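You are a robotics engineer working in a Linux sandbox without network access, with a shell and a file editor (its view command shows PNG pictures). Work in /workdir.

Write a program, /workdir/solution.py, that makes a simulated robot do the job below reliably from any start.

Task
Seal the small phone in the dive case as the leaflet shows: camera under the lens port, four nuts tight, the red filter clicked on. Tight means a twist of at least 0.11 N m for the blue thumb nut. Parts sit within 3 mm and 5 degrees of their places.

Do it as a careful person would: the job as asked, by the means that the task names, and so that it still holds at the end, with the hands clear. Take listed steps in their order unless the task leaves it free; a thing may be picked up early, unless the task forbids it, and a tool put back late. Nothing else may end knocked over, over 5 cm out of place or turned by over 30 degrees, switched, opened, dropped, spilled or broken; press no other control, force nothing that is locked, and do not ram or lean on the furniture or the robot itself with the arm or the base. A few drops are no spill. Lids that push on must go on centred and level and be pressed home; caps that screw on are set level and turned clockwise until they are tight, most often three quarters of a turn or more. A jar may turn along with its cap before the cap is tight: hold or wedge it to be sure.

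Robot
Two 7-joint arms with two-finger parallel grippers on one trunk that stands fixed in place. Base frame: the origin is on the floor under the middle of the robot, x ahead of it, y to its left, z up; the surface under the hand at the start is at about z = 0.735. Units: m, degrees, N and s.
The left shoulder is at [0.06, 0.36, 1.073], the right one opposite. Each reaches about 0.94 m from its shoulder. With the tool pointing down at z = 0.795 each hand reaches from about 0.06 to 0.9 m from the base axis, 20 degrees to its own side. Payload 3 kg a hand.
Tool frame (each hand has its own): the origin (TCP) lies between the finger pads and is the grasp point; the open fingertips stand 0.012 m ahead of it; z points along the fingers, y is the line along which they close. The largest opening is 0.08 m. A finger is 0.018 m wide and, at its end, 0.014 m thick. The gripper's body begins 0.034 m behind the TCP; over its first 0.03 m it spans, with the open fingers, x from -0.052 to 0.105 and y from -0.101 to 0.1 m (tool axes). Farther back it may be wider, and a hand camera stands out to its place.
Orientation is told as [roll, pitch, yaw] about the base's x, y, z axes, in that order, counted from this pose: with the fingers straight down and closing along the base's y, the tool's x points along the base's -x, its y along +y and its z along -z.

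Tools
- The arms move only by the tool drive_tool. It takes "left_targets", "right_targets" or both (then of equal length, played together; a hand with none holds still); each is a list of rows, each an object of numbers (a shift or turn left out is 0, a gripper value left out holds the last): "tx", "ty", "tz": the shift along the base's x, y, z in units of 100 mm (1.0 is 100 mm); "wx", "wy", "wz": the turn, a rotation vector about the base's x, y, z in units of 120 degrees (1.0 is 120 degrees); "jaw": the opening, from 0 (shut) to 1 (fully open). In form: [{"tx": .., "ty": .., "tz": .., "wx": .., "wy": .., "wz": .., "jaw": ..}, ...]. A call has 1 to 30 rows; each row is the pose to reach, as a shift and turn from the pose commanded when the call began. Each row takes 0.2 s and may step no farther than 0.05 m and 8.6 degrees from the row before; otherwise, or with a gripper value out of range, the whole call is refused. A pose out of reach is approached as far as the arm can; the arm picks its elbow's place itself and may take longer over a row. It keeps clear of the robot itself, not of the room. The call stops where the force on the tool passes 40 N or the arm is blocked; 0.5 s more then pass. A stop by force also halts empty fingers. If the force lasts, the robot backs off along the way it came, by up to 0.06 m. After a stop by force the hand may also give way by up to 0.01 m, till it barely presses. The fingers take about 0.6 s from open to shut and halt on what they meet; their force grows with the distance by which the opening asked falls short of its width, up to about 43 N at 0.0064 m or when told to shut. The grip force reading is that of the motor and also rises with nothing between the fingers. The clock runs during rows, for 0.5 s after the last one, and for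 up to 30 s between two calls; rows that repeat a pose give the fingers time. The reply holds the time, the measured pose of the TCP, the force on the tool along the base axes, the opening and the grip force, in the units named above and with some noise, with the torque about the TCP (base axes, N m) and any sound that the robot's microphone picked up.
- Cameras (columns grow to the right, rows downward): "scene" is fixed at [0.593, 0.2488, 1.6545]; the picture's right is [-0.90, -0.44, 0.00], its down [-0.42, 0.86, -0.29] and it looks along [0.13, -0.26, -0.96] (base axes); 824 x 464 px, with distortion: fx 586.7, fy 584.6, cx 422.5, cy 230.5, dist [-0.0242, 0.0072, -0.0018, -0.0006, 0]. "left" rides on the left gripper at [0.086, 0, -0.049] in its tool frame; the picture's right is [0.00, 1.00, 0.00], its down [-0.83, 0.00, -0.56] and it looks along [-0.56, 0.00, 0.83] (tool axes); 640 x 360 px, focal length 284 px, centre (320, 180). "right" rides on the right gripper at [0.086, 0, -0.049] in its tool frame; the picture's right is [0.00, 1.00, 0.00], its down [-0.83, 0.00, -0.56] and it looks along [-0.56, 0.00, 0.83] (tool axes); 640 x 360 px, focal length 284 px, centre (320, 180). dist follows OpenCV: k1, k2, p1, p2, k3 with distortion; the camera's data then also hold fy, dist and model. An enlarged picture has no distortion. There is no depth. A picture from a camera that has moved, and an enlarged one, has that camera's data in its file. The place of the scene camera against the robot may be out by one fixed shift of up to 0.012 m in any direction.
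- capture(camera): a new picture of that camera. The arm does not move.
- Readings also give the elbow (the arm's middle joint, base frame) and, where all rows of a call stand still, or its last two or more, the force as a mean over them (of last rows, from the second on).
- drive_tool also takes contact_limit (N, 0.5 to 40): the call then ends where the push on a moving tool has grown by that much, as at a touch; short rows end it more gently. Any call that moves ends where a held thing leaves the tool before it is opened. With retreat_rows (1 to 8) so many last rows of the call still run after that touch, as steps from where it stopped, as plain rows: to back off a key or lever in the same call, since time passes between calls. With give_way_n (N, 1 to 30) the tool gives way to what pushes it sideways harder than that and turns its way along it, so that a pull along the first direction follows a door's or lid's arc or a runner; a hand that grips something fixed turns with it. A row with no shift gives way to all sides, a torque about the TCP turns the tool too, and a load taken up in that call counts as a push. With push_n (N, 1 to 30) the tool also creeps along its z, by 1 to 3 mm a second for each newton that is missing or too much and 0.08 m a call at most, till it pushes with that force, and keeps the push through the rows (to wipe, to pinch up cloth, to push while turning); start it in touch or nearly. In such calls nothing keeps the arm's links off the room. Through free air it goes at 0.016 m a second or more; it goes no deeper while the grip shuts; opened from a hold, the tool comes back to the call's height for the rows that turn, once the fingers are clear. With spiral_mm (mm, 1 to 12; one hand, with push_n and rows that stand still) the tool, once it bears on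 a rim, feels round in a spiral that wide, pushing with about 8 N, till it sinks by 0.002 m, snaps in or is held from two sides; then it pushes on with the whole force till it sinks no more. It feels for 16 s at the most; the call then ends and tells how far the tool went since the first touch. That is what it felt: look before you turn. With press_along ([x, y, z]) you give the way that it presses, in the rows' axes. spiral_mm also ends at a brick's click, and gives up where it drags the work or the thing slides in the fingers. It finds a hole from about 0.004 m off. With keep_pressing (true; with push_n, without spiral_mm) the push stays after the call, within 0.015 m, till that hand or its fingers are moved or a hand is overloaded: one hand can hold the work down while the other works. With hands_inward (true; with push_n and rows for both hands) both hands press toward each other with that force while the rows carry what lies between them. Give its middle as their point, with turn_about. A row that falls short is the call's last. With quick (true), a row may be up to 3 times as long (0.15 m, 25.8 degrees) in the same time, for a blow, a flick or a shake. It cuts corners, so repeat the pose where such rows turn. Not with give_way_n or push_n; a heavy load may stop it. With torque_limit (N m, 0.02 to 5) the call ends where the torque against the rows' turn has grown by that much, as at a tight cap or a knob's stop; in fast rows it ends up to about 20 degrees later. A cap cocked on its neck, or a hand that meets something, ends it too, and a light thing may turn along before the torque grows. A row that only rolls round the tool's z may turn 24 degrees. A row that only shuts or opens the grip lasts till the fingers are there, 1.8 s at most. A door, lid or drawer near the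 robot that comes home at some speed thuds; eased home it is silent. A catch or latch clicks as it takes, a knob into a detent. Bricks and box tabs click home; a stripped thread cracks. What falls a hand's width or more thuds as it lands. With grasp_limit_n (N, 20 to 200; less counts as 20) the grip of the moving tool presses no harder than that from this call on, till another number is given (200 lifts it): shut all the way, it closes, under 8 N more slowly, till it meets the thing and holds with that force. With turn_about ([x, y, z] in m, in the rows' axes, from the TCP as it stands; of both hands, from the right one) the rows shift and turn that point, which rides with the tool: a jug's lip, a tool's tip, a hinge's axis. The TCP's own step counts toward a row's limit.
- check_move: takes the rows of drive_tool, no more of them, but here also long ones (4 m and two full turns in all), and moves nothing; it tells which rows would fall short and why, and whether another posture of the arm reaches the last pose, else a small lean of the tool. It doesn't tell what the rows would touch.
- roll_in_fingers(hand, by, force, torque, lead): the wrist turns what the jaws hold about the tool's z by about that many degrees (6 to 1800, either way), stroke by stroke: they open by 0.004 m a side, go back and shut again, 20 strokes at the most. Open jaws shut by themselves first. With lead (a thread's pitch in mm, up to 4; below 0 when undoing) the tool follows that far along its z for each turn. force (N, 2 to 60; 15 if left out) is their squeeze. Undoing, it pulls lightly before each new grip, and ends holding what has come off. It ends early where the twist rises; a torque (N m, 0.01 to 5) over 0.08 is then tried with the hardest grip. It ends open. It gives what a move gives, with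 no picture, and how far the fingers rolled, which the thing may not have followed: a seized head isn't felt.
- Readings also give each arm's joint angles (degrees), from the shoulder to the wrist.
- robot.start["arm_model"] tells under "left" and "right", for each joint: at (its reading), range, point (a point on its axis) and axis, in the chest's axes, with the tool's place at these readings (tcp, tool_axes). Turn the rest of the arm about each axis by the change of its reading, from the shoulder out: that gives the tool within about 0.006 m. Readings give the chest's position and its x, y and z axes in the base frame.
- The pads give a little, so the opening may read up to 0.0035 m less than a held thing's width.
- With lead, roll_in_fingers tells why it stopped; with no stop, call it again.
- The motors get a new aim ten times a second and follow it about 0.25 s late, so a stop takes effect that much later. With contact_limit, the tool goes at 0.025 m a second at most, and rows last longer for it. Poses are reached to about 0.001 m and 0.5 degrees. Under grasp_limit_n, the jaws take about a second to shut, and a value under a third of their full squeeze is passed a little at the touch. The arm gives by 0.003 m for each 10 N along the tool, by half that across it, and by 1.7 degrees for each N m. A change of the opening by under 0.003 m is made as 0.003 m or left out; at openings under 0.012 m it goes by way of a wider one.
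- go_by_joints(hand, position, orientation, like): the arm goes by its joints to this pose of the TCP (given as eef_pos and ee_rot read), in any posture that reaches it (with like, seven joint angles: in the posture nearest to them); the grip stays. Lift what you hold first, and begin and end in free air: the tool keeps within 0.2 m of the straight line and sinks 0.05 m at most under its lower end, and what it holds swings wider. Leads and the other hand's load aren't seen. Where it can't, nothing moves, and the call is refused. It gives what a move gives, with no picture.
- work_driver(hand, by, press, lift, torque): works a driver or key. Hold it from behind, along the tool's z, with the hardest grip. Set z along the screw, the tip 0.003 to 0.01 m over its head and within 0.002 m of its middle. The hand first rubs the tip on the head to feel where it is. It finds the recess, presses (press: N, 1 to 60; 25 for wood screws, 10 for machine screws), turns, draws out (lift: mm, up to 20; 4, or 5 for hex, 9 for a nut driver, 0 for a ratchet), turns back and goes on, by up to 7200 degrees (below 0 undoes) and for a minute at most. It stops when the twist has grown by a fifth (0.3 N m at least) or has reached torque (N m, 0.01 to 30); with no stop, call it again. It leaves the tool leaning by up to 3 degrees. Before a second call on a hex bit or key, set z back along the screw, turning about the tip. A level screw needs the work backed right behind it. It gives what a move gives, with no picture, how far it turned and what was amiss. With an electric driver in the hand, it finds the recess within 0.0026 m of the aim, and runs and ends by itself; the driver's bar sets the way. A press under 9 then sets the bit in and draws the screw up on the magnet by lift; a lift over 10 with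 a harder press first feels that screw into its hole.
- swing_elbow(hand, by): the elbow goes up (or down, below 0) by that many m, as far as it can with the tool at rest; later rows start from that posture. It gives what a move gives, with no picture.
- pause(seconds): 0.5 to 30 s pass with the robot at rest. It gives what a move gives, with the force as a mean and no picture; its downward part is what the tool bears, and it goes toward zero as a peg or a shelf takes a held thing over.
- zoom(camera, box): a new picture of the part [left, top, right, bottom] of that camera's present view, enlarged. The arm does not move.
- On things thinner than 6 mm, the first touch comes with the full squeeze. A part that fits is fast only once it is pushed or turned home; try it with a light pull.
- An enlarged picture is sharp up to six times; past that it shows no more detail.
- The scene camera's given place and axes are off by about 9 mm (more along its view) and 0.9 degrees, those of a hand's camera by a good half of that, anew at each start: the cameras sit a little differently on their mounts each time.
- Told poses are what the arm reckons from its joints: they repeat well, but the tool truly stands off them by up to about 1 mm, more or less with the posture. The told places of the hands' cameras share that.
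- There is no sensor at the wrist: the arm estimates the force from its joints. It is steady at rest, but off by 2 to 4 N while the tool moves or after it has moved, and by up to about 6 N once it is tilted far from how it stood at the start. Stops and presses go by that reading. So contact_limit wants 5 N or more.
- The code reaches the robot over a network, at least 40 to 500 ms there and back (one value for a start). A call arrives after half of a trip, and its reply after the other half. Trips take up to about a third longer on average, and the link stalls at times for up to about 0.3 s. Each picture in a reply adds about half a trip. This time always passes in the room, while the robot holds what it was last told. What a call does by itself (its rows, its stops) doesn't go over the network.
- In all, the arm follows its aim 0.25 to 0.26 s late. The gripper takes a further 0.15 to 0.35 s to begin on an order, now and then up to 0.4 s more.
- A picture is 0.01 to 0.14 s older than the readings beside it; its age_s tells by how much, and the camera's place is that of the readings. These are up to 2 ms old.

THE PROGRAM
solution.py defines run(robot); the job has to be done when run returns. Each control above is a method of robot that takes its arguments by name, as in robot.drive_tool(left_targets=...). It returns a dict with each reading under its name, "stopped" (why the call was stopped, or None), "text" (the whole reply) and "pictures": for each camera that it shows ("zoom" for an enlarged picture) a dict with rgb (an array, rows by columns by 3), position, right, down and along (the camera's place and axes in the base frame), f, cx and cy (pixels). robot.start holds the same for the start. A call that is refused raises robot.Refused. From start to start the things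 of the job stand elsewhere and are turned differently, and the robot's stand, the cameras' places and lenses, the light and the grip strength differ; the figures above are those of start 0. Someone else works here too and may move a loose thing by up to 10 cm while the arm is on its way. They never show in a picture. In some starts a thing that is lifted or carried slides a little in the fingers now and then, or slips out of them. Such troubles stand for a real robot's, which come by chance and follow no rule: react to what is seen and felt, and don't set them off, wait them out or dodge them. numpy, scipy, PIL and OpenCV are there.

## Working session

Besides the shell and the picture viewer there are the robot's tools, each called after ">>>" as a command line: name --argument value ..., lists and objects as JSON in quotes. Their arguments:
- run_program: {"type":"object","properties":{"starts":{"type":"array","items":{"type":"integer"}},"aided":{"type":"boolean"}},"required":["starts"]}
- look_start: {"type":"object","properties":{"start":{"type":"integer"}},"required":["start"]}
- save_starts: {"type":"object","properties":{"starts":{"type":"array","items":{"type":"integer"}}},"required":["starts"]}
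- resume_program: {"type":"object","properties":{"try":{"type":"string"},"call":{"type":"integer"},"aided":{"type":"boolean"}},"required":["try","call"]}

Start 0 reads:
time_s: 0.0
left_eef_pos: [0.5666, 0.2732, 1.0492]
left_ee_rot: [0.0, 0.0, 0.0]
left_ft_force: [0.0, 0.0, 0.0]
left_moment: [0.0, 0.0, 0.0]
left_finger_gap: 0.08
left_grip_force: 0.1
left_joint angles: [4.5, -4.3, 5.2, 127.1, 0.5, 57.2, 9.4]
left_elbow: [0.117, 0.3481, 1.3938]
right_eef_pos: [0.5337, -0.2067, 1.064]
right_ee_rot: [0.2, 0.1, -0.3]
right_ft_force: [0.0, 0.0, 0.0]
right_moment: [0.0, 0.0, 0.0]
right_finger_gap: 0.08
right_grip_force: 0.2
right_joint angles: [11.8, -8.0, 5.9, 128.8, 1.2, 59.1, 17.3]
right_elbow: [0.095, -0.3441, 1.397]
chest position: [0.0001, 0.0001, 1.0731]
chest axes: [[1.0, 0.0, 0.0], [0.0, 1.0, 0.0], [0.0, 0.0, 1.0]]
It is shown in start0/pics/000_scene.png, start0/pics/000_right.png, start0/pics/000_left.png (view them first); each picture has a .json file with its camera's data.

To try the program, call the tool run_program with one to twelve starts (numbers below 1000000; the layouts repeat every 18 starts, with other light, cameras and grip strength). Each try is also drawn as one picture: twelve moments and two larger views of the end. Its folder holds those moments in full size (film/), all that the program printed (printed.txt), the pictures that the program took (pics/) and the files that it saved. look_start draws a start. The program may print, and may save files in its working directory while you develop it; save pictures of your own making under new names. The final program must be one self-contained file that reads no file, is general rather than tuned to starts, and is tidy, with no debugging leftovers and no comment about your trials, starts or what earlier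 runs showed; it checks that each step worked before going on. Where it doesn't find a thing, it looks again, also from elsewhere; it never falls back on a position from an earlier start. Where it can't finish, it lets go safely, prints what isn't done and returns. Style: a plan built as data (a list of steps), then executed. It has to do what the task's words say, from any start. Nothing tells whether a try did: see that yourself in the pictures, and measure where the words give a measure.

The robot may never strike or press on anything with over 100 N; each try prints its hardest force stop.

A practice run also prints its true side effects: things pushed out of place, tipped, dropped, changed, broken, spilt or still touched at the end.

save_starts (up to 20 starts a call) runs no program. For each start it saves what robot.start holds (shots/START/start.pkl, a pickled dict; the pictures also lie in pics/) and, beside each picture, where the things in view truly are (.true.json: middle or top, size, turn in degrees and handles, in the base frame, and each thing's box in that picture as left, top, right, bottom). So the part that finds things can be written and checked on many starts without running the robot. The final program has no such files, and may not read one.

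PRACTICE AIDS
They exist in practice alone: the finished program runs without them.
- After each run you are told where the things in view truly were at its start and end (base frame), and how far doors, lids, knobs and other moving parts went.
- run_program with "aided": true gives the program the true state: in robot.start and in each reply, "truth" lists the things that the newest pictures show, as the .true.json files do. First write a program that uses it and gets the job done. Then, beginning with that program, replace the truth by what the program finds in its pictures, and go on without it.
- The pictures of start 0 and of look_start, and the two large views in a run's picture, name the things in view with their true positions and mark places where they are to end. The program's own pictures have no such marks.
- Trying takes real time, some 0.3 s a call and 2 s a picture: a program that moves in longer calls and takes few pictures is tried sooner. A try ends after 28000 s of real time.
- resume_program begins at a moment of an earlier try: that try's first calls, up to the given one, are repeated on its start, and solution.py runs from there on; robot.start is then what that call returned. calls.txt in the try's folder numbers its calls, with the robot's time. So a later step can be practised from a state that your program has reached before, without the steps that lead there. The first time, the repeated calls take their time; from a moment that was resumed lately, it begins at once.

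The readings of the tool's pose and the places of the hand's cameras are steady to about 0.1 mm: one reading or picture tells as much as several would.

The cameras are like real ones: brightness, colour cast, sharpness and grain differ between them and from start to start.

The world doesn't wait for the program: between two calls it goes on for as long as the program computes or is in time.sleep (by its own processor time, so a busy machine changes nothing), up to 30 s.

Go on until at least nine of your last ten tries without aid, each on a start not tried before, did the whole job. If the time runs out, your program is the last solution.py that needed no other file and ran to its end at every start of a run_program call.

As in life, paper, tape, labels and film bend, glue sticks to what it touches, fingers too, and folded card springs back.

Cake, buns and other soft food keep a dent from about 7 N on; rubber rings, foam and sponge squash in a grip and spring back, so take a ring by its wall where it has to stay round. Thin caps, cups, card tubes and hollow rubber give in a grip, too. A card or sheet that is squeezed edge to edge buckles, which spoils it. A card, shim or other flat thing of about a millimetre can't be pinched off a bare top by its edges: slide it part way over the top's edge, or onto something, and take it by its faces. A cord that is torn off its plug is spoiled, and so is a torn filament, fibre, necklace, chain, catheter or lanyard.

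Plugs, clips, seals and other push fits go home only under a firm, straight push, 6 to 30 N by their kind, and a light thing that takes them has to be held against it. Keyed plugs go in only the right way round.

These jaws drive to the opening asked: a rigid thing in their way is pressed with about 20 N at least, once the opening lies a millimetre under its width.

```bash
cd /workdir; ls -laR . | head -50; cat start0/pics/*.json; nproc; free -g; python3 -c "import cv2, scipy, numpy; print(cv2.__version__, scipy.__version__, numpy.__version__)"
```

```text
.:
total 16
drwxr-xr-x  4 agent agent 4096 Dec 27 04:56 .
drwxr-xr-x 22 root  root  4096 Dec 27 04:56 ..
drwxr-xr-x  2 agent agent 4096 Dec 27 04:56 pics
drwxr-xr-x  3 agent agent 4096 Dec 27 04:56 start0

./pics:
total 8
drwxr-xr-x 2 agent agent 4096 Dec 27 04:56 .
drwxr-xr-x 4 agent agent 4096 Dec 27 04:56 ..

./start0:
total 12
drwxr-xr-x 3 agent agent 4096 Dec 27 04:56 .
drwxr-xr-x 4 agent agent 4096 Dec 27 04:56 ..
drwxr-xr-x 2 agent agent 4096 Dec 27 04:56 pics

./start0/pics:
total 1196
drwxr-xr-x 2 agent agent   4096 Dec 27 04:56 .
drwxr-xr-x 3 agent agent   4096 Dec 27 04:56 ..
-rw-r--r-- 1 agent agent    197 Jan  1  1970 000_left.json
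-rw-r--r-- 1 agent agent 303456 Jan  1  1970 000_left.png
-rw-r--r-- 1 agent agent    196 Jan  1  1970 000_right.json
-rw-r--r-- 1 agent agent 296172 Jan  1  1970 000_right.png
-rw-r--r-- 1 agent agent    278 Jan  1  1970 000_scene.json
-rw-r--r-- 1 agent agent 596290 Jan  1  1970 000_scene.png
{"position": [0.4805, 0.2732, 1.0981], "right": [-0.0005, 1.0, -0.0014], "down": [0.8264, 0.0013, 0.5631], "along": [0.5631, -0.0009, -0.8264], "f": 283.9, "cx": 320.0, "cy": 180.0, "age_s": 0.051}{"position": [0.4489, -0.2058, 1.112], "right": [0.0057, 1.0, 0.0026], "down": [0.8274, -0.0062, 0.5616], "along": [0.5617, -0.0011, -0.8274], "f": 283.9, "cx": 320.0, "cy": 180.0, "age_s": 0.035}{"position": [0.593, 0.2488, 1.6545], "right": [-0.8988, -0.4384, 0.0], "down": [-0.4192, 0.8594, -0.2928], "along": [0.1283, -0.2631, -0.9562], "f": 586.7, "cx": 422.5, "cy": 230.5, "fy": 584.6, "dist": [-0.0242, 0.0072, -0.0018, -0.0006, 0], "model": "radial", "age_s": 0.108}2
               total        used        free      shared  buff/cache   available
Mem:               3           0           3           0           0           3
Swap:              0           0           0
4.12.0 1.16.1 2.3.5
```

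View /workdir/start0/pics/000_scene.png

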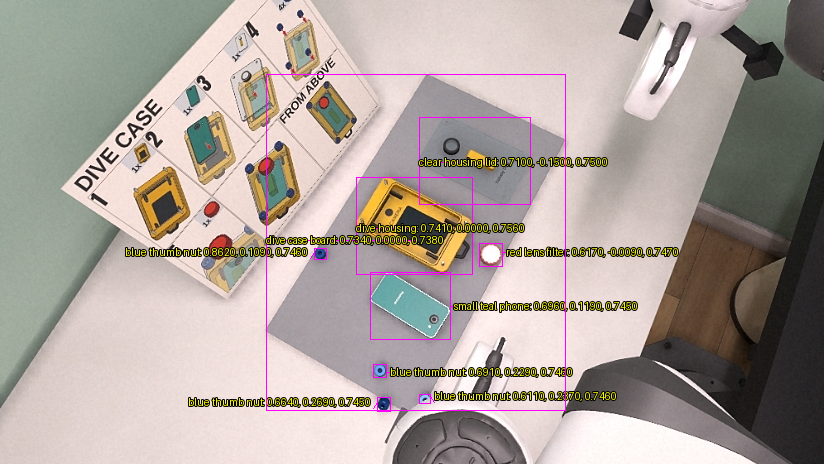

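View /workdir/start0/pics/000_right.png

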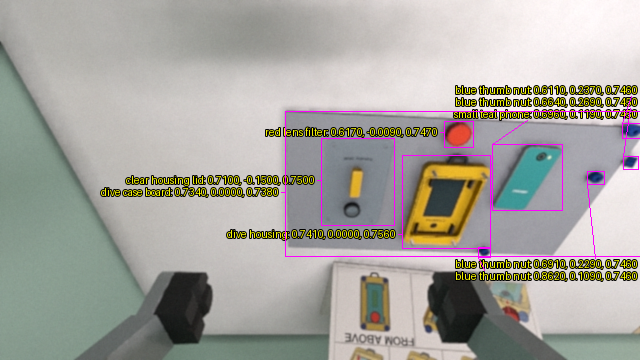

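View /workdir/start0/pics/000_left.png

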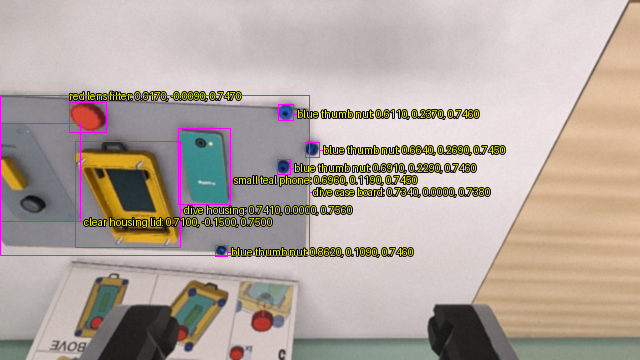

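>>> save_starts --starts '[0,1,2,3,4,5,6,7,8,9,10,11,12,13,14,15,16,17]'

```text
shots/0: start.pkl, pics/000_scene.true.json, pics/000_right.true.json, pics/000_left.true.json
shots/1: start.pkl, pics/000_scene.true.json, pics/000_right.true.json, pics/000_left.true.json
shots/2: start.pkl, pics/000_scene.true.json, pics/000_right.true.json, pics/000_left.true.json
shots/3: start.pkl, pics/000_scene.true.json, pics/000_right.true.json, pics/000_left.true.json
shots/4: start.pkl, pics/000_scene.true.json, pics/000_right.true.json, pics/000_left.true.json
shots/5: start.pkl, pics/000_scene.true.json, pics/000_right.true.json, pics/000_left.true.json
shots/6: start.pkl, pics/000_scene.true.json, pics/000_right.true.json, pics/000_left.true.json
shots/7: start.pkl, pics/000_scene.true.json, pics/000_right.true.json, pics/000_left.true.json
shots/8: start.pkl, pics/000_scene.true.json, pics/000_right.true.json, pics/000_left.true.json
shots/9: start.pkl, pics/000_scene.true.json, pics/000_right.true.json, pics/000_left.true.json
shots/10: start.pkl, pics/000_scene.true.json, pics/000_right.true.json, pics/000_left.true.json
shots/11: start.pkl, pics/000_scene.true.json, pics/000_right.true.json, pics/000_left.true.json
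shots/12: start.pkl, pics/000_scene.true.json, pics/000_right.true.json, pics/000_left.true.json
shots/13: start.pkl, pics/000_scene.true.json, pics/000_right.true.json, pics/000_left.true.json
shots/14: start.pkl, pics/000_scene.true.json, pics/000_right.true.json, pics/000_left.true.json
shots/15: start.pkl, pics/000_scene.true.json, pics/000_right.true.json, pics/000_left.true.json
shots/16: start.pkl, pics/000_scene.true.json, pics/000_right.true.json, pics/000_left.true.json
shots/17: start.pkl, pics/000_scene.true.json, pics/000_right.true.json, pics/000_left.true.json
```

```bash
cd /workdir; ls -R shots | head -40; cat shots/0/pics/*.true.json; python3 -c "
import pickle
d=pickle.load(open('shots/0/start.pkl','rb'))
for k,v in d.items():
    if k!='pictures': print(k,':',v)
print({k:{kk:(vv if kk!='rgb' else vv.shape) for kk,vv in v.items()} for k,v in d['pictures'].items()})
"
```

```text
shots:
0
1
10
11
12
13
14
15
16
17
2
3
4
5
6
7
8
9

shots/0:
pics
start.pkl

shots/0/pics:
000_left.json
000_left.png
000_left.true.json
000_right.json
000_right.png
000_right.true.json
000_scene.json
000_scene.png
000_scene.true.json

shots/1:
pics
start.pkl

shots/1/pics:
{"time_s": 0.0, "things": [{"name": "dive housing", "centre": [0.741, 0.0, 0.756], "size": [0.1, 0.181, 0.03], "yaw": -93.0, "tilt": 0, "foot_top_z": [0.741, 0.771], "box": [75, 141, 180, 247]}, {"name": "small teal phone", "centre": [0.696, 0.119, 0.745], "size": [0.056, 0.118, 0.009], "yaw": 85.0, "tilt": 0, "foot_top_z": [0.741, 0.75], "box": [178, 128, 230, 204]}, {"name": "clear housing lid", "centre": [0.71, -0.15, 0.75], "size": [0.1, 0.166, 0.018], "yaw": -92.0, "tilt": 0, "foot_top_z": [0.741, 0.759], "box": [0, 123, 80, 221]}, {"name": "blue thumb nut", "centre": [0.664, 0.269, 0.745], "size": [0.018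, 0.018, 0.011], "yaw": 28.0, "tilt": 43, "foot_top_z": [0.733, 0.757], "box": [305, 142, 319, 157]}, {"name": "blue thumb nut", "centre": [0.691, 0.229, 0.746], "size": [0.018, 0.018, 0.011], "yaw": 174.0, "tilt": 0, "foot_top_z": [0.741, 0.752], "box": [277, 159, 290, 174]}, {"name": "blue thumb nut", "centre": [0.611, 0.237, 0.746], "size": [0.018, 0.018, 0.011], "yaw": -15.0, "tilt": 0, "foot_top_z": [0.741, 0.752], "box": [278, 104, 293, 120]}, {"name": "blue thumb nut", "centre": [0.862, 0.109, 0.746], "size": [0.018, 0.018, 0.011], "yaw": 175.0, "tilt": 0, "foot_top_z": [0.741, 0.752], "box": [215, 245, 227, 256]}, {"name": "red lens filter", "centre": [0.617, -0.009, 0.747], "size": [0.035, 0.035, 0.013], "yaw": -2.0, "tilt": 0, "foot_top_z": [0.741, 0.754], "box": [69, 102, 106, 132]}, {"name": "dive case board", "centre": [0.734, 0.0, 0.738], "size": [0.52, 0.27, 0.006], "yaw": -93.0, "tilt": 0, "foot_top_z": [0.735, 0.741], "box": [0, 95, 309, 255]}]}{"time_s": 0.0, "things": [{"name": "dive housing", "centre": [0.741, 0.0, 0.756], "size": [0.1, 0.181, 0.03], "yaw": -93.0, "tilt": 0, "foot_top_z": [0.741, 0.771], "box": [402, 155, 490, 248]}, {"name": "small teal phone", "centre": [0.696, 0.119, 0.745], "size": [0.056, 0.118, 0.009], "yaw": 85.0, "tilt": 0, "foot_top_z": [0.741, 0.75], "box": [492, 144, 562, 210]}, {"name": "clear housing lid", "centre": [0.71, -0.15, 0.75], "size": [0.1, 0.166, 0.018], "yaw": -92.0, "tilt": 0, "foot_top_z": [0.741, 0.759], "box": [321, 138, 394, 225]}, {"name": "blue thumb nut", "centre": [0.664, 0.269, 0.745], "size": [0.018, 0.018, 0.011], "yaw": 28.0, "tilt": 43, "foot_top_z": [0.733, 0.757], "box": [623, 156, 638, 169]}, {"name": "blue thumb nut", "centre": [0.691, 0.229, 0.746], "size": [0.018, 0.018, 0.011], "yaw": 174.0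, "tilt": 0, "foot_top_z": [0.741, 0.752], "box": [587, 171, 604, 184]}, {"name": "blue thumb nut", "centre": [0.611, 0.237, 0.746], "size": [0.018, 0.018, 0.011], "yaw": -15.0, "tilt": 0, "foot_top_z": [0.741, 0.752], "box": [622, 123, 640, 138]}, {"name": "blue thumb nut", "centre": [0.862, 0.109, 0.746], "size": [0.018, 0.018, 0.011], "yaw": 175.0, "tilt": 0, "foot_top_z": [0.741, 0.752], "box": [478, 247, 490, 257]}, {"name": "red lens filter", "centre": [0.617, -0.009, 0.747], "size": [0.035, 0.035, 0.013], "yaw": -2.0, "tilt": 0, "foot_top_z": [0.741, 0.754], "box": [444, 121, 473, 147]}, {"name": "dive case board", "centre": [0.734, 0.0, 0.738], "size": [0.52, 0.27, 0.006], "yaw": -93.0, "tilt": 0, "foot_top_z": [0.735, 0.741], "box": [285, 111, 640, 256]}]}{"time_s": 0.0, "things": [{"name": "dive housing", "centre": [0.741, 0.0, 0.756], "size": [0.1, 0.181, 0.03], "yaw": -93.0, "tilt": 0, "foot_top_z": [0.741, 0.771], "box": [356, 177, 472, 274]}, {"name": "small teal phone", "centre": [0.696, 0.119, 0.745], "size": [0.056, 0.118, 0.009], "yaw": 85.0, "tilt": 0, "foot_top_z": [0.741, 0.75], "box": [370, 272, 450, 339]}, {"name": "clear housing lid", "centre": [0.71, -0.15, 0.75], "size": [0.1, 0.166, 0.018], "yaw": -92.0, "tilt": 0, "foot_top_z": [0.741, 0.759], "box": [419, 117, 530, 204]}, {"name": "blue thumb nut", "centre": [0.664, 0.269, 0.745], "size": [0.018, 0.018, 0.011], "yaw": 28.0, "tilt": 43, "foot_top_z": [0.733, 0.757], "box": [377, 397, 390, 411]}, {"name": "blue thumb nut", "centre": [0.691, 0.229, 0.746], "size": [0.018, 0.018, 0.011], "yaw": 174.0, "tilt": 0, "foot_top_z": [0.741, 0.752], "box": [373, 364, 386, 377]}, {"name": "blue thumb nut", "centre": [0.611, 0.237, 0.746], "size": [0.018, 0.018, 0.011], "yaw": -15.0, "tilt": 0, "foot_top_z":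 [0.741, 0.752], "box": [419, 394, 430, 403]}, {"name": "blue thumb nut", "centre": [0.862, 0.109, 0.746], "size": [0.018, 0.018, 0.011], "yaw": 175.0, "tilt": 0, "foot_top_z": [0.741, 0.752], "box": [314, 248, 326, 259]}, {"name": "red lens filter", "centre": [0.617, -0.009, 0.747], "size": [0.035, 0.035, 0.013], "yaw": -2.0, "tilt": 0, "foot_top_z": [0.741, 0.754], "box": [479, 243, 502, 266]}, {"name": "dive case board", "centre": [0.734, 0.0, 0.738], "size": [0.52, 0.27, 0.006], "yaw": -93.0, "tilt": 0, "foot_top_z": [0.735, 0.741], "box": [266, 74, 565, 410]}]}stopped : None
text : time_s: 0.0
left_eef_pos: [0.5666, 0.2732, 1.0492]
left_ee_rot: [0.0, 0.0, 0.0]
left_ft_force: [0.0, 0.0, 0.0]
left_moment: [0.0, 0.0, 0.0]
left_finger_gap: 0.08
left_grip_force: 0.1
left_joint angles: [4.5, -4.3, 5.2, 127.1, 0.5, 57.2, 9.4]
left_elbow: [0.117, 0.3481, 1.3938]
right_eef_pos: [0.5337, -0.2067, 1.064]
right_ee_rot: [0.2, 0.1, -0.3]
right_ft_force: [0.0, 0.0, 0.0]
right_moment: [0.0, 0.0, 0.0]
right_finger_gap: 0.08
right_grip_force: 0.2
right_joint angles: [11.8, -8.0, 5.9, 128.8, 1.2, 59.1, 17.3]
right_elbow: [0.095, -0.3441, 1.397]
chest position: [0.0001, 0.0001, 1.0731]
chest axes: [[1.0, 0.0, 0.0], [0.0, 1.0, 0.0], [0.0, 0.0, 1.0]]
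time_s : 0.0
left_eef_pos : [0.5666, 0.2732, 1.0492]
left_ee_rot : [0.0, 0.0, 0.0]
left_ft_force : [0.0, 0.0, 0.0]
left_moment : [0.0, 0.0, 0.0]
left_finger_gap : 0.08
left_grip_force : 0.1
left_joint angles : [4.5, -4.3, 5.2, 127.1, 0.5, 57.2, 9.4]
left_elbow : [0.117, 0.3481, 1.3938]
right_eef_pos : [0.5337, -0.2067, 1.064]
right_ee_rot : [0.2, 0.1, -0.3]
right_ft_force : [0.0, 0.0, 0.0]
right_moment : [0.0, 0.0, 0.0]
right_finger_gap : 0.08
right_grip_force : 0.2
right_joint angles : [11.8, -8.0, 5.9, 128.8, 1.2, 59.1, 17.3]
right_elbow : [0.095, -0.3441, 1.397]
chest position : [0.0001, 0.0001, 1.0731]
chest axes : [[1.0, 0.0, 0.0], [0.0, 1.0, 0.0], [0.0, 0.0, 1.0]]
arm_model : {'left': {'at': [4.45, -4.33, 5.18, 127.06, 0.47, 57.22, 9.4], 'range': [[-164.0, 164.0], [-99.0, 99.0], [-164.0, 164.0], [6.0, 174.0], [-164.0, 164.0], [-33.0, 179.0], [-209.0, 119.0]], 'point': [[0.06, 0.36, 0.0], [0.06, 0.36, 0.0], [0.0362, 0.3619, 0.3151], [0.1173, 0.3481, 0.3213], [0.4799, 0.2876, 0.183], [0.4799, 0.2876, 0.183], [0.5668, 0.2733, 0.076]], 'axis': [[0.0, 0.0, -1.0], [0.0776, 0.997, 0.0], [0.0753, -0.0059, -0.9971], [0.1671, 0.9859, 0.0068], [-0.8299, 0.1369, 0.5409], [0.1626, 0.9867, -0.0001], [-0.0006, 0.0002, 1.0]], 'slides': [False, False, False, False, False, False, False], 'tcp': [0.5668, 0.2732, -0.024], 'tool_axes': [[-1.0, -0.0006, -0.0006], [-0.0006, 1.0, -0.0002], [0.0006, -0.0002, -1.0]]}, 'right': {'at': [11.76, -7.99, 5.92, 128.83, 1.23, 59.12, 17.28], 'range': [[-164.0, 164.0], [-99.0, 99.0], [-164.0, 164.0], [6.0, 174.0], [-164.0, 164.0], [-33.0, 179.0], [-209.0, 119.0]], 'point': [[0.06, -0.36, 0.0], [0.06, -0.36, 0.0], [0.017, -0.3689, 0.3129], [0.0948, -0.3441, 0.3243], [0.4498, -0.2332, 0.1981], [0.4498, -0.2332, 0.1981], [0.5339, -0.2071, 0.0911]], 'axis':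 [[0.0, 0.0, 1.0], [-0.2038, 0.979, 0.0], [-0.136, -0.0283, 0.9903], [-0.3026, 0.953, -0.0143], [0.8202, 0.2527, -0.5132], [-0.2921, 0.9564, 0.0041], [-0.0012, 0.0039, -1.0]], 'slides': [False, False, False, False, False, False, False], 'tcp': [0.5338, -0.2067, -0.0089], 'tool_axes': [[-1.0, 0.0052, 0.0012], [0.0052, 1.0, 0.0039], [-0.0012, 0.0039, -1.0]]}}
{'scene': {'position': array([0.593 , 0.2488, 1.6545]), 'right': array([-0.8988, -0.4384,  0.    ]), 'down': array([-0.4192,  0.8594, -0.2928]), 'along': array([ 0.1283, -0.2631, -0.9562]), 'f': 586.7, 'cx': 422.5, 'cy': 230.5, 'fy': 584.6, 'dist': array([-0.0242,  0.0072, -0.0018, -0.0006,  0.    ]), 'model': 'radial', 'age_s': 0.108, 'rgb': (464, 824, 3)}, 'right': {'position': array([ 0.4489, -0.2058,  1.112 ]), 'right': array([0.0057, 1.    , 0.0026]), 'down': array([ 0.8274, -0.0062,  0.5616]), 'along': array([ 0.5617, -0.0011, -0.8274]), 'f': 283.9, 'cx': 320.0, 'cy': 180.0, 'age_s': 0.035, 'rgb': (360, 640, 3)}, 'left': {'position': array([0.4805, 0.2732, 1.0981]), 'right': array([-5.0e-04,  1.0e+00, -1.4e-03]), 'down': array([0.8264, 0.0013, 0.5631]), 'along': array([ 0.5631, -0.0009, -0.8264]), 'f': 283.9, 'cx': 320.0, 'cy': 180.0, 'age_s': 0.051, 'rgb': (360, 640, 3)}}
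```

```bash
cd /workdir; mkdir -p w; cat > w/mont.py <<'E'
import pickle, numpy as np, cv2, json
ims=[]
for s in range(18):
    d=pickle.load(open(f'shots/{s}/start.pkl','rb'))
    im=d['pictures']['scene']['rgb'][:,:,::-1].copy()
    cv2.putText(im,str(s),(10,30),0,1,(0,0,255),2)
    ims.append(im)
    th={}
    for c in ('scene','left','right'):
        for t in json.load(open(f'shots/{s}/pics/000_{c}.true.json'))['things']:
            th[(t['name'],tuple(t['centre']))]=t
    print('---',s,d['left_eef_pos'],d['right_eef_pos'],d['pictures']['scene']['position'])
    for k,t in sorted(th.items()):
        print('   ',t['name'],t['centre'],t['size'],t['yaw'],t['tilt'],t['foot_top_z'])
for k in range(3):
    cv2.imwrite(f'w/m{k}.png',np.vstack([np.hstack(ims[k*6+2*i:k*6+2*i+2]) for i in range(3)]))
E
python3 w/mont.py
```

```text
--- 0 [0.5666, 0.2732, 1.0492] [0.5337, -0.2067, 1.064] [0.593  0.2488 1.6545]
    blue thumb nut [0.611, 0.237, 0.746] [0.018, 0.018, 0.011] -15.0 0 [0.741, 0.752]
    blue thumb nut [0.664, 0.269, 0.745] [0.018, 0.018, 0.011] 28.0 43 [0.733, 0.757]
    blue thumb nut [0.691, 0.229, 0.746] [0.018, 0.018, 0.011] 174.0 0 [0.741, 0.752]
    blue thumb nut [0.862, 0.109, 0.746] [0.018, 0.018, 0.011] 175.0 0 [0.741, 0.752]
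    clear housing lid [0.71, -0.15, 0.75] [0.1, 0.166, 0.018] -92.0 0 [0.741, 0.759]
    dive case board [0.734, 0.0, 0.738] [0.52, 0.27, 0.006] -93.0 0 [0.735, 0.741]
    dive housing [0.741, 0.0, 0.756] [0.1, 0.181, 0.03] -93.0 0 [0.741, 0.771]
    red lens filter [0.617, -0.009, 0.747] [0.035, 0.035, 0.013] -2.0 0 [0.741, 0.754]
    small teal phone [0.696, 0.119, 0.745] [0.056, 0.118, 0.009] 85.0 0 [0.741, 0.75]
--- 1 [0.5161, 0.1829, 1.0666] [0.5739, -0.2875, 1.0413] [ 0.4865 -0.0713  1.6728]
    blue thumb nut [0.61, 0.018, 0.746] [0.018, 0.018, 0.011] 9.0 0 [0.741, 0.752]
    blue thumb nut [0.691, 0.165, 0.746] [0.018, 0.018, 0.011] -104.0 0 [0.741, 0.752]
    blue thumb nut [0.803, 0.214, 0.746] [0.018, 0.018, 0.011] -12.0 0 [0.741, 0.752]
    blue thumb nut [0.888, 0.056, 0.743] [0.018, 0.018, 0.011] 82.0 90 [0.732, 0.755]
    clear housing lid [0.755, -0.268, 0.75] [0.1, 0.166, 0.018] -167.0 0 [0.741, 0.759]
    dive case board [0.741, -0.046, 0.738] [0.52, 0.27, 0.006] -89.0 0 [0.735, 0.741]
    dive housing [0.749, -0.046, 0.756] [0.1, 0.181, 0.03] -89.0 0 [0.741, 0.771]
    red lens filter [0.642, 0.218, 0.746] [0.035, 0.035, 0.013] -156.0 17 [0.733, 0.759]
    small teal phone [0.764, 0.064, 0.745] [0.056, 0.118, 0.009] -75.0 0 [0.741, 0.75]
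--- 2 [0.4376, 0.2923, 1.0352] [0.6331, -0.1218, 1.0515] [0.3239 0.1106 1.6778]
    blue thumb nut [0.496, 0.307, 0.743] [0.018, 0.018, 0.011] -63.0 22 [0.734, 0.753]
    blue thumb nut [0.584, 0.322, 0.746] [0.018, 0.018, 0.011] 0.0 0 [0.741, 0.752]
    blue thumb nut [0.587, 0.203, 0.746] [0.018, 0.018, 0.011] -178.0 0 [0.741, 0.752]
    blue thumb nut [0.772, 0.265, 0.746] [0.018, 0.018, 0.011] 95.0 0 [0.741, 0.752]
    clear housing lid [0.574, -0.11, 0.75] [0.1, 0.166, 0.018] 43.0 0 [0.741, 0.759]
    dive case board [0.631, 0.125, 0.738] [0.52, 0.27, 0.006] -93.0 0 [0.735, 0.741]
    dive case leaflet [0.921, -0.022, 0.868] [0.42, 0.193, 0.265] -93.0 0 [0.735, 1.0]
    dive housing [0.638, 0.124, 0.756] [0.1, 0.181, 0.03] -93.0 0 [0.741, 0.771]
    red lens filter [0.499, 0.237, 0.747] [0.035, 0.035, 0.013] 172.0 19 [0.735, 0.759]
    small teal phone [0.679, 0.31, 0.745] [0.056, 0.118, 0.009] 148.0 0 [0.741, 0.75]
--- 3 [0.558, 0.1145, 1.0575] [0.5223, -0.2473, 1.0287] [0.519  0.5527 1.3805]
    blue thumb nut [0.571, 0.104, 0.746] [0.018, 0.018, 0.011] -84.0 0 [0.741, 0.752]
    blue thumb nut [0.579, 0.148, 0.746] [0.018, 0.018, 0.011] 17.0 0 [0.741, 0.752]
    blue thumb nut [0.635, 0.16, 0.746] [0.018, 0.018, 0.011] 147.0 0 [0.741, 0.752]
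    blue thumb nut [0.774, 0.015, 0.746] [0.018, 0.018, 0.011] 173.0 0 [0.741, 0.752]
    clear housing lid [0.685, -0.292, 0.75] [0.1, 0.166, 0.018] 144.0 0 [0.741, 0.759]
    dive case board [0.64, -0.095, 0.738] [0.52, 0.27, 0.006] -90.0 0 [0.735, 0.741]
    dive housing [0.647, -0.095, 0.756] [0.1, 0.181, 0.03] -90.0 0 [0.741, 0.771]
    red lens filter [0.737, 0.14, 0.747] [0.035, 0.035, 0.013] 40.0 0 [0.741, 0.754]
    small teal phone [0.606, 0.024, 0.745] [0.056, 0.118, 0.009] -64.0 0 [0.741, 0.75]
--- 4 [0.5833, 0.1943, 0.9939] [0.5538, -0.3257, 1.0884] [0.2054 0.7431 1.6044]
    blue thumb nut [0.556, 0.183, 0.746] [0.018, 0.018, 0.011] 50.0 0 [0.741, 0.752]
    blue thumb nut [0.645, 0.012, 0.746] [0.018, 0.018, 0.011] 34.0 0 [0.741, 0.752]
    blue thumb nut [0.693, 0.165, 0.746] [0.018, 0.018, 0.011] 15.0 0 [0.741, 0.752]
    blue thumb nut [0.803, 0.124, 0.746] [0.018, 0.018, 0.011] 158.0 0 [0.741, 0.752]
    clear housing lid [0.638, -0.301, 0.75] [0.1, 0.166, 0.018] -91.0 0 [0.741, 0.759]
    dive case board [0.679, -0.063, 0.738] [0.52, 0.27, 0.006] -91.0 0 [0.735, 0.741]
    dive case leaflet [0.975, 0.058, 0.868] [0.42, 0.193, 0.265] -78.0 0 [0.735, 1.0]
    dive housing [0.629, -0.085, 0.756] [0.1, 0.181, 0.03] 100.0 0 [0.741, 0.771]
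    red lens filter [0.55, 0.06, 0.747] [0.035, 0.035, 0.013] 28.0 0 [0.741, 0.754]
    small teal phone [0.696, 0.066, 0.745] [0.056, 0.118, 0.009] -91.0 0 [0.741, 0.75]
--- 5 [0.6395, 0.217, 1.0268] [0.5693, -0.3059, 0.9976] [ 0.4959 -0.2686  1.6608]
    blue thumb nut [0.596, -0.027, 0.746] [0.018, 0.018, 0.011] -156.0 0 [0.741, 0.752]
    blue thumb nut [0.609, 0.028, 0.746] [0.018, 0.018, 0.011] -48.0 0 [0.741, 0.752]
    blue thumb nut [0.774, 0.262, 0.744] [0.018, 0.018, 0.011] 123.0 24 [0.734, 0.753]
    blue thumb nut [0.84, 0.215, 0.746] [0.018, 0.018, 0.011] -145.0 0 [0.741, 0.752]
    clear housing lid [0.671, -0.236, 0.75] [0.1, 0.166, 0.018] -115.0 0 [0.741, 0.759]
    dive case board [0.723, -0.005, 0.738] [0.52, 0.27, 0.006] -92.0 0 [0.735, 0.741]
    dive housing [0.791, -0.051, 0.756] [0.1, 0.181, 0.03] -13.0 0 [0.741, 0.771]
    red lens filter [0.616, 0.161, 0.747] [0.035, 0.035, 0.013] 59.0 0 [0.741, 0.754]
    small teal phone [0.776, 0.137, 0.745] [0.056, 0.118, 0.009] 98.0 0 [0.741, 0.75]
--- 6 [0.539, 0.215, 1.0086] [0.6301, -0.2233, 1.0014] [0.0474 0.8588 1.4586]
    blue thumb nut [0.528, 0.158, 0.746] [0.018, 0.018, 0.011] -94.0 0 [0.741, 0.752]
    blue thumb nut [0.575, 0.182, 0.746] [0.018, 0.018, 0.011] -145.0 0 [0.741, 0.752]
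    blue thumb nut [0.736, 0.239, 0.746] [0.018, 0.018, 0.011] -90.0 0 [0.741, 0.752]
    blue thumb nut [0.784, 0.077, 0.74] [0.018, 0.018, 0.011] -25.0 0 [0.735, 0.746]
    clear housing lid [0.615, -0.204, 0.75] [0.1, 0.166, 0.018] -21.0 0 [0.741, 0.759]
    dive case board [0.622, -0.012, 0.738] [0.52, 0.27, 0.006] -89.0 0 [0.735, 0.741]
    dive case leaflet [0.914, 0.048, 0.868] [0.42, 0.193, 0.265] -88.0 0 [0.735, 1.0]
    dive housing [0.556, -0.005, 0.756] [0.1, 0.181, 0.03] 110.0 0 [0.741, 0.771]
    red lens filter [0.626, 0.257, 0.746] [0.035, 0.035, 0.013] 126.0 14 [0.733, 0.758]
    small teal phone [0.634, 0.119, 0.745] [0.056, 0.118, 0.009] -89.0 0 [0.741, 0.75]
--- 7 [0.6407, 0.2477, 0.9828] [0.5476, -0.2624, 0.9945] [ 0.4392 -0.0725  1.7182]
    blue thumb nut [0.512, 0.031, 0.746] [0.018, 0.018, 0.011] 70.0 0 [0.741, 0.752]
    blue thumb nut [0.526, 0.232, 0.746] [0.018, 0.018, 0.011] 157.0 0 [0.741, 0.752]
    blue thumb nut [0.533, 0.072, 0.746] [0.018, 0.018, 0.011] 127.0 0 [0.741, 0.752]
    blue thumb nut [0.784, 0.01, 0.744] [0.018, 0.018, 0.011] -109.0 31 [0.733, 0.755]
    clear housing lid [0.686, -0.207, 0.75] [0.1, 0.166, 0.018] 147.0 0 [0.741, 0.759]
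    dive case board [0.642, -0.01, 0.738] [0.52, 0.27, 0.006] -93.0 0 [0.735, 0.741]
    dive case leaflet [0.941, -0.022, 0.868] [0.42, 0.193, 0.265] -82.0 0 [0.735, 1.0]
    dive housing [0.65, -0.011, 0.756] [0.1, 0.181, 0.03] -93.0 0 [0.741, 0.771]
    red lens filter [0.524, 0.163, 0.747] [0.035, 0.035, 0.013] 35.0 0 [0.741, 0.754]
    small teal phone [0.681, 0.141, 0.745] [0.056, 0.118, 0.009] 91.0 0 [0.741, 0.75]
--- 8 [0.5867, 0.2922, 1.0619] [0.4902, -0.2429, 1.0102] [ 0.4648 -0.0277  1.6711]
    blue thumb nut [0.555, -0.038, 0.746] [0.018, 0.018, 0.011] 35.0 0 [0.741, 0.752]
    blue thumb nut [0.573, 0.22, 0.74] [0.018, 0.018, 0.011] -124.0 0 [0.735, 0.746]
    blue thumb nut [0.707, 0.075, 0.746] [0.018, 0.018, 0.011] 161.0 0 [0.741, 0.752]
    blue thumb nut [0.793, 0.158, 0.74] [0.018, 0.018, 0.011] 127.0 0 [0.735, 0.746]
    clear housing lid [0.663, -0.228, 0.75] [0.1, 0.166, 0.018] -166.0 0 [0.741, 0.759]
    dive case board [0.668, -0.067, 0.738] [0.52, 0.27, 0.006] -84.0 0 [0.735, 0.741]
    dive housing [0.715, -0.022, 0.756] [0.1, 0.181, 0.03] -84.0 0 [0.741, 0.771]
    red lens filter [0.621, 0.081, 0.747] [0.035, 0.035, 0.013] -31.0 0 [0.741, 0.754]
    small teal phone [0.682, 0.187, 0.745] [0.056, 0.118, 0.009] 10.0 0 [0.741, 0.75]
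--- 9 [0.557, 0.151, 0.9828] [0.5124, -0.3164, 0.9814] [ 0.43   -0.1942  1.7295]
    blue thumb nut [0.575, 0.062, 0.746] [0.018, 0.018, 0.011] 47.0 0 [0.741, 0.752]
    blue thumb nut [0.614, 0.048, 0.746] [0.018, 0.018, 0.011] -16.0 0 [0.741, 0.752]
    blue thumb nut [0.62, -0.023, 0.746] [0.018, 0.018, 0.011] 73.0 0 [0.741, 0.752]
    blue thumb nut [0.833, -0.051, 0.744] [0.018, 0.018, 0.011] 108.0 25 [0.734, 0.753]
    clear housing lid [0.72, -0.339, 0.75] [0.1, 0.166, 0.018] -147.0 0 [0.741, 0.759]
    dive case board [0.69, -0.145, 0.738] [0.52, 0.27, 0.006] -90.0 0 [0.735, 0.741]
    dive housing [0.558, -0.184, 0.756] [0.1, 0.181, 0.03] -3.0 0 [0.741, 0.771]
    red lens filter [0.549, 0.12, 0.745] [0.035, 0.035, 0.013] 119.0 11 [0.734, 0.755]
    small teal phone [0.765, -0.079, 0.745] [0.056, 0.118, 0.009] -171.0 0 [0.741, 0.75]
--- 10 [0.5075, 0.2065, 1.0538] [0.552, -0.1297, 1.0049] [0.4662 0.1263 1.6457]
    blue thumb nut [0.536, -0.011, 0.746] [0.018, 0.018, 0.011] 121.0 0 [0.741, 0.752]
    blue thumb nut [0.675, 0.237, 0.746] [0.018, 0.018, 0.011] -32.0 0 [0.741, 0.752]
    blue thumb nut [0.744, 0.233, 0.746] [0.018, 0.018, 0.011] -35.0 0 [0.741, 0.752]
    blue thumb nut [0.783, 0.184, 0.743] [0.018, 0.018, 0.011] 119.0 23 [0.734, 0.753]
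    clear housing lid [0.608, -0.169, 0.75] [0.1, 0.166, 0.018] -139.0 0 [0.741, 0.759]
    dive case board [0.64, 0.005, 0.738] [0.52, 0.27, 0.006] -90.0 0 [0.735, 0.741]
    dive case leaflet [0.939, -0.043, 0.868] [0.42, 0.193, 0.265] -98.0 0 [0.735, 1.0]
    dive housing [0.669, 0.019, 0.756] [0.1, 0.181, 0.03] -108.0 0 [0.741, 0.771]
    red lens filter [0.496, 0.176, 0.745] [0.035, 0.035, 0.013] -81.0 14 [0.734, 0.756]
    small teal phone [0.604, 0.168, 0.745] [0.056, 0.118, 0.009] 105.0 0 [0.741, 0.75]
--- 11 [0.5534, 0.2131, 1.0863] [0.4507, -0.2529, 1.0167] [0.4383 0.7038 1.0629]
    blue thumb nut [0.521, 0.123, 0.746] [0.018, 0.018, 0.011] -114.0 0 [0.741, 0.752]
    blue thumb nut [0.57, 0.167, 0.746] [0.018, 0.018, 0.011] 124.0 0 [0.741, 0.752]
    blue thumb nut [0.743, -0.016, 0.746] [0.018, 0.018, 0.011] -52.0 0 [0.741, 0.752]
    blue thumb nut [0.745, 0.145, 0.746] [0.018, 0.018, 0.011] 106.0 0 [0.741, 0.752]
    clear housing lid [0.661, -0.266, 0.75] [0.1, 0.166, 0.018] 58.0 0 [0.741, 0.759]
    dive case board [0.626, -0.093, 0.738] [0.52, 0.27, 0.006] -91.0 0 [0.735, 0.741]
    dive housing [0.634, -0.093, 0.756] [0.1, 0.181, 0.03] -91.0 0 [0.741, 0.771]
    red lens filter [0.502, 0.057, 0.747] [0.035, 0.035, 0.013] 114.0 0 [0.741, 0.754]
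    small teal phone [0.625, 0.008, 0.745] [0.056, 0.118, 0.009] 99.0 0 [0.741, 0.75]
--- 12 [0.6003, 0.2715, 1.0425] [0.6094, -0.3141, 1.0065] [ 0.3342 -0.1554  2.0493]
    blue thumb nut [0.642, 0.201, 0.746] [0.018, 0.018, 0.011] -121.0 0 [0.741, 0.752]
    blue thumb nut [0.705, 0.013, 0.746] [0.018, 0.018, 0.011] 20.0 0 [0.741, 0.752]
    blue thumb nut [0.774, 0.276, 0.743] [0.018, 0.018, 0.011] -4.0 90 [0.732, 0.755]
    blue thumb nut [0.778, 0.031, 0.74] [0.018, 0.018, 0.011] 172.0 0 [0.735, 0.746]
    clear housing lid [0.63, -0.189, 0.75] [0.1, 0.166, 0.018] -173.0 0 [0.741, 0.759]
    dive case board [0.629, 0.01, 0.738] [0.52, 0.27, 0.006] -93.0 0 [0.735, 0.741]
    dive housing [0.553, 0.008, 0.756] [0.1, 0.181, 0.03] 55.0 0 [0.741, 0.771]
    red lens filter [0.67, 0.258, 0.747] [0.035, 0.035, 0.013] -15.0 0 [0.741, 0.754]
    small teal phone [0.544, 0.222, 0.745] [0.056, 0.118, 0.009] -174.0 0 [0.741, 0.75]
--- 13 [0.6277, 0.2027, 1.0633] [0.5739, -0.3526, 1.0288] [ 0.3803 -0.0882  1.7295]
    blue thumb nut [0.55, 0.11, 0.746] [0.018, 0.018, 0.011] -93.0 0 [0.741, 0.752]
    blue thumb nut [0.566, 0.055, 0.746] [0.018, 0.018, 0.011] 44.0 0 [0.741, 0.752]
    blue thumb nut [0.607, 0.144, 0.746] [0.018, 0.018, 0.011] -74.0 0 [0.741, 0.752]
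    blue thumb nut [0.796, 0.049, 0.746] [0.018, 0.018, 0.011] 108.0 0 [0.741, 0.752]
    clear housing lid [0.665, -0.364, 0.75] [0.1, 0.166, 0.018] 1.0 0 [0.741, 0.759]
    dive case board [0.681, -0.113, 0.738] [0.52, 0.27, 0.006] -90.0 0 [0.735, 0.741]
    dive housing [0.635, -0.137, 0.756] [0.1, 0.181, 0.03] -108.0 0 [0.741, 0.771]
    red lens filter [0.592, -0.024, 0.747] [0.035, 0.035, 0.013] -141.0 0 [0.741, 0.754]
    small teal phone [0.703, 0.029, 0.745] [0.056, 0.118, 0.009] -104.0 0 [0.741, 0.75]
--- 14 [0.5827, 0.2471, 1.032] [0.5816, -0.2596, 1.0152] [ 0.2597 -0.0609  1.7081]
    blue thumb nut [0.656, -0.021, 0.746] [0.018, 0.018, 0.011] -53.0 0 [0.741, 0.752]
    blue thumb nut [0.665, 0.227, 0.746] [0.018, 0.018, 0.011] -171.0 0 [0.741, 0.752]
    blue thumb nut [0.701, 0.213, 0.746] [0.018, 0.018, 0.011] -116.0 0 [0.741, 0.752]
    blue thumb nut [0.77, 0.21, 0.745] [0.018, 0.018, 0.011] -48.0 33 [0.733, 0.756]
    clear housing lid [0.665, -0.263, 0.75] [0.1, 0.166, 0.018] -147.0 0 [0.741, 0.759]
    dive case board [0.637, -0.014, 0.738] [0.52, 0.27, 0.006] -88.0 0 [0.735, 0.741]
    dive case leaflet [0.919, -0.03, 0.868] [0.42, 0.193, 0.265] -87.0 0 [0.735, 1.0]
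    dive housing [0.51, 0.02, 0.756] [0.1, 0.181, 0.03] -151.0 0 [0.741, 0.771]
    red lens filter [0.617, 0.248, 0.747] [0.035, 0.035, 0.013] 63.0 20 [0.733, 0.761]
    small teal phone [0.688, 0.132, 0.745] [0.056, 0.118, 0.009] -93.0 0 [0.741, 0.75]
--- 15 [0.6206, 0.1652, 1.038] [0.5272, -0.3704, 1.0376] [ 0.337  -0.0118  1.6719]
    blue thumb nut [0.546, 0.002, 0.74] [0.018, 0.018, 0.011] -130.0 0 [0.735, 0.746]
    blue thumb nut [0.59, 0.014, 0.746] [0.018, 0.018, 0.011] 163.0 0 [0.741, 0.752]
    blue thumb nut [0.705, -0.001, 0.746] [0.018, 0.018, 0.011] -5.0 0 [0.741, 0.752]
    blue thumb nut [0.821, -0.044, 0.746] [0.018, 0.018, 0.011] -114.0 0 [0.741, 0.752]
    clear housing lid [0.647, -0.385, 0.75] [0.1, 0.166, 0.018] -27.0 0 [0.741, 0.759]
    dive case board [0.693, -0.183, 0.738] [0.52, 0.27, 0.006] -91.0 0 [0.735, 0.741]
    dive housing [0.694, -0.185, 0.756] [0.1, 0.181, 0.03] 116.0 0 [0.741, 0.771]
    red lens filter [0.648, -0.046, 0.747] [0.035, 0.035, 0.013] -96.0 0 [0.741, 0.754]
    small teal phone [0.774, 0.081, 0.745] [0.056, 0.118, 0.009] 86.0 10 [0.735, 0.755]
--- 16 [0.6142, 0.2591, 1.0006] [0.4813, -0.196, 0.9885] [ 0.4867 -0.1194  1.7237]
    blue thumb nut [0.596, 0.224, 0.74] [0.018, 0.018, 0.011] 53.0 0 [0.735, 0.746]
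    blue thumb nut [0.648, 0.148, 0.746] [0.018, 0.018, 0.011] 148.0 0 [0.741, 0.752]
    blue thumb nut [0.651, 0.101, 0.746] [0.018, 0.018, 0.011] 161.0 0 [0.741, 0.752]
    blue thumb nut [0.885, 0.129, 0.746] [0.018, 0.018, 0.011] 76.0 0 [0.741, 0.752]
    clear housing lid [0.792, -0.244, 0.75] [0.1, 0.166, 0.018] -91.0 0 [0.741, 0.759]
    dive case board [0.75, -0.074, 0.738] [0.52, 0.27, 0.006] -91.0 0 [0.735, 0.741]
    dive housing [0.695, -0.076, 0.756] [0.1, 0.181, 0.03] 119.0 0 [0.741, 0.771]
    red lens filter [0.658, 0.058, 0.747] [0.035, 0.035, 0.013] -91.0 0 [0.741, 0.754]
    small teal phone [0.79, 0.116, 0.745] [0.056, 0.118, 0.009] -165.0 0 [0.741, 0.75]
--- 17 [0.5939, 0.31, 1.0443] [0.6392, -0.249, 1.046] [ 0.3458 -0.0293  1.7091]
    blue thumb nut [0.512, 0.216, 0.746] [0.018, 0.018, 0.011] -88.0 0 [0.741, 0.752]
    blue thumb nut [0.617, 0.221, 0.746] [0.018, 0.018, 0.011] 28.0 0 [0.741, 0.752]
    blue thumb nut [0.768, 0.184, 0.746] [0.018, 0.018, 0.011] -118.0 0 [0.741, 0.752]
    blue thumb nut [0.775, 0.269, 0.744] [0.018, 0.018, 0.011] -48.0 35 [0.733, 0.756]
    clear housing lid [0.618, -0.22, 0.75] [0.1, 0.166, 0.018] 17.0 0 [0.741, 0.759]
    dive case board [0.64, 0.005, 0.738] [0.52, 0.27, 0.006] -90.0 0 [0.735, 0.741]
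    dive housing [0.52, 0.012, 0.756] [0.1, 0.181, 0.03] 86.0 0 [0.741, 0.771]
    red lens filter [0.699, 0.182, 0.747] [0.035, 0.035, 0.013] 130.0 0 [0.741, 0.754]
    small teal phone [0.694, -0.018, 0.745] [0.056, 0.118, 0.009] 9.0 0 [0.741, 0.75]
```

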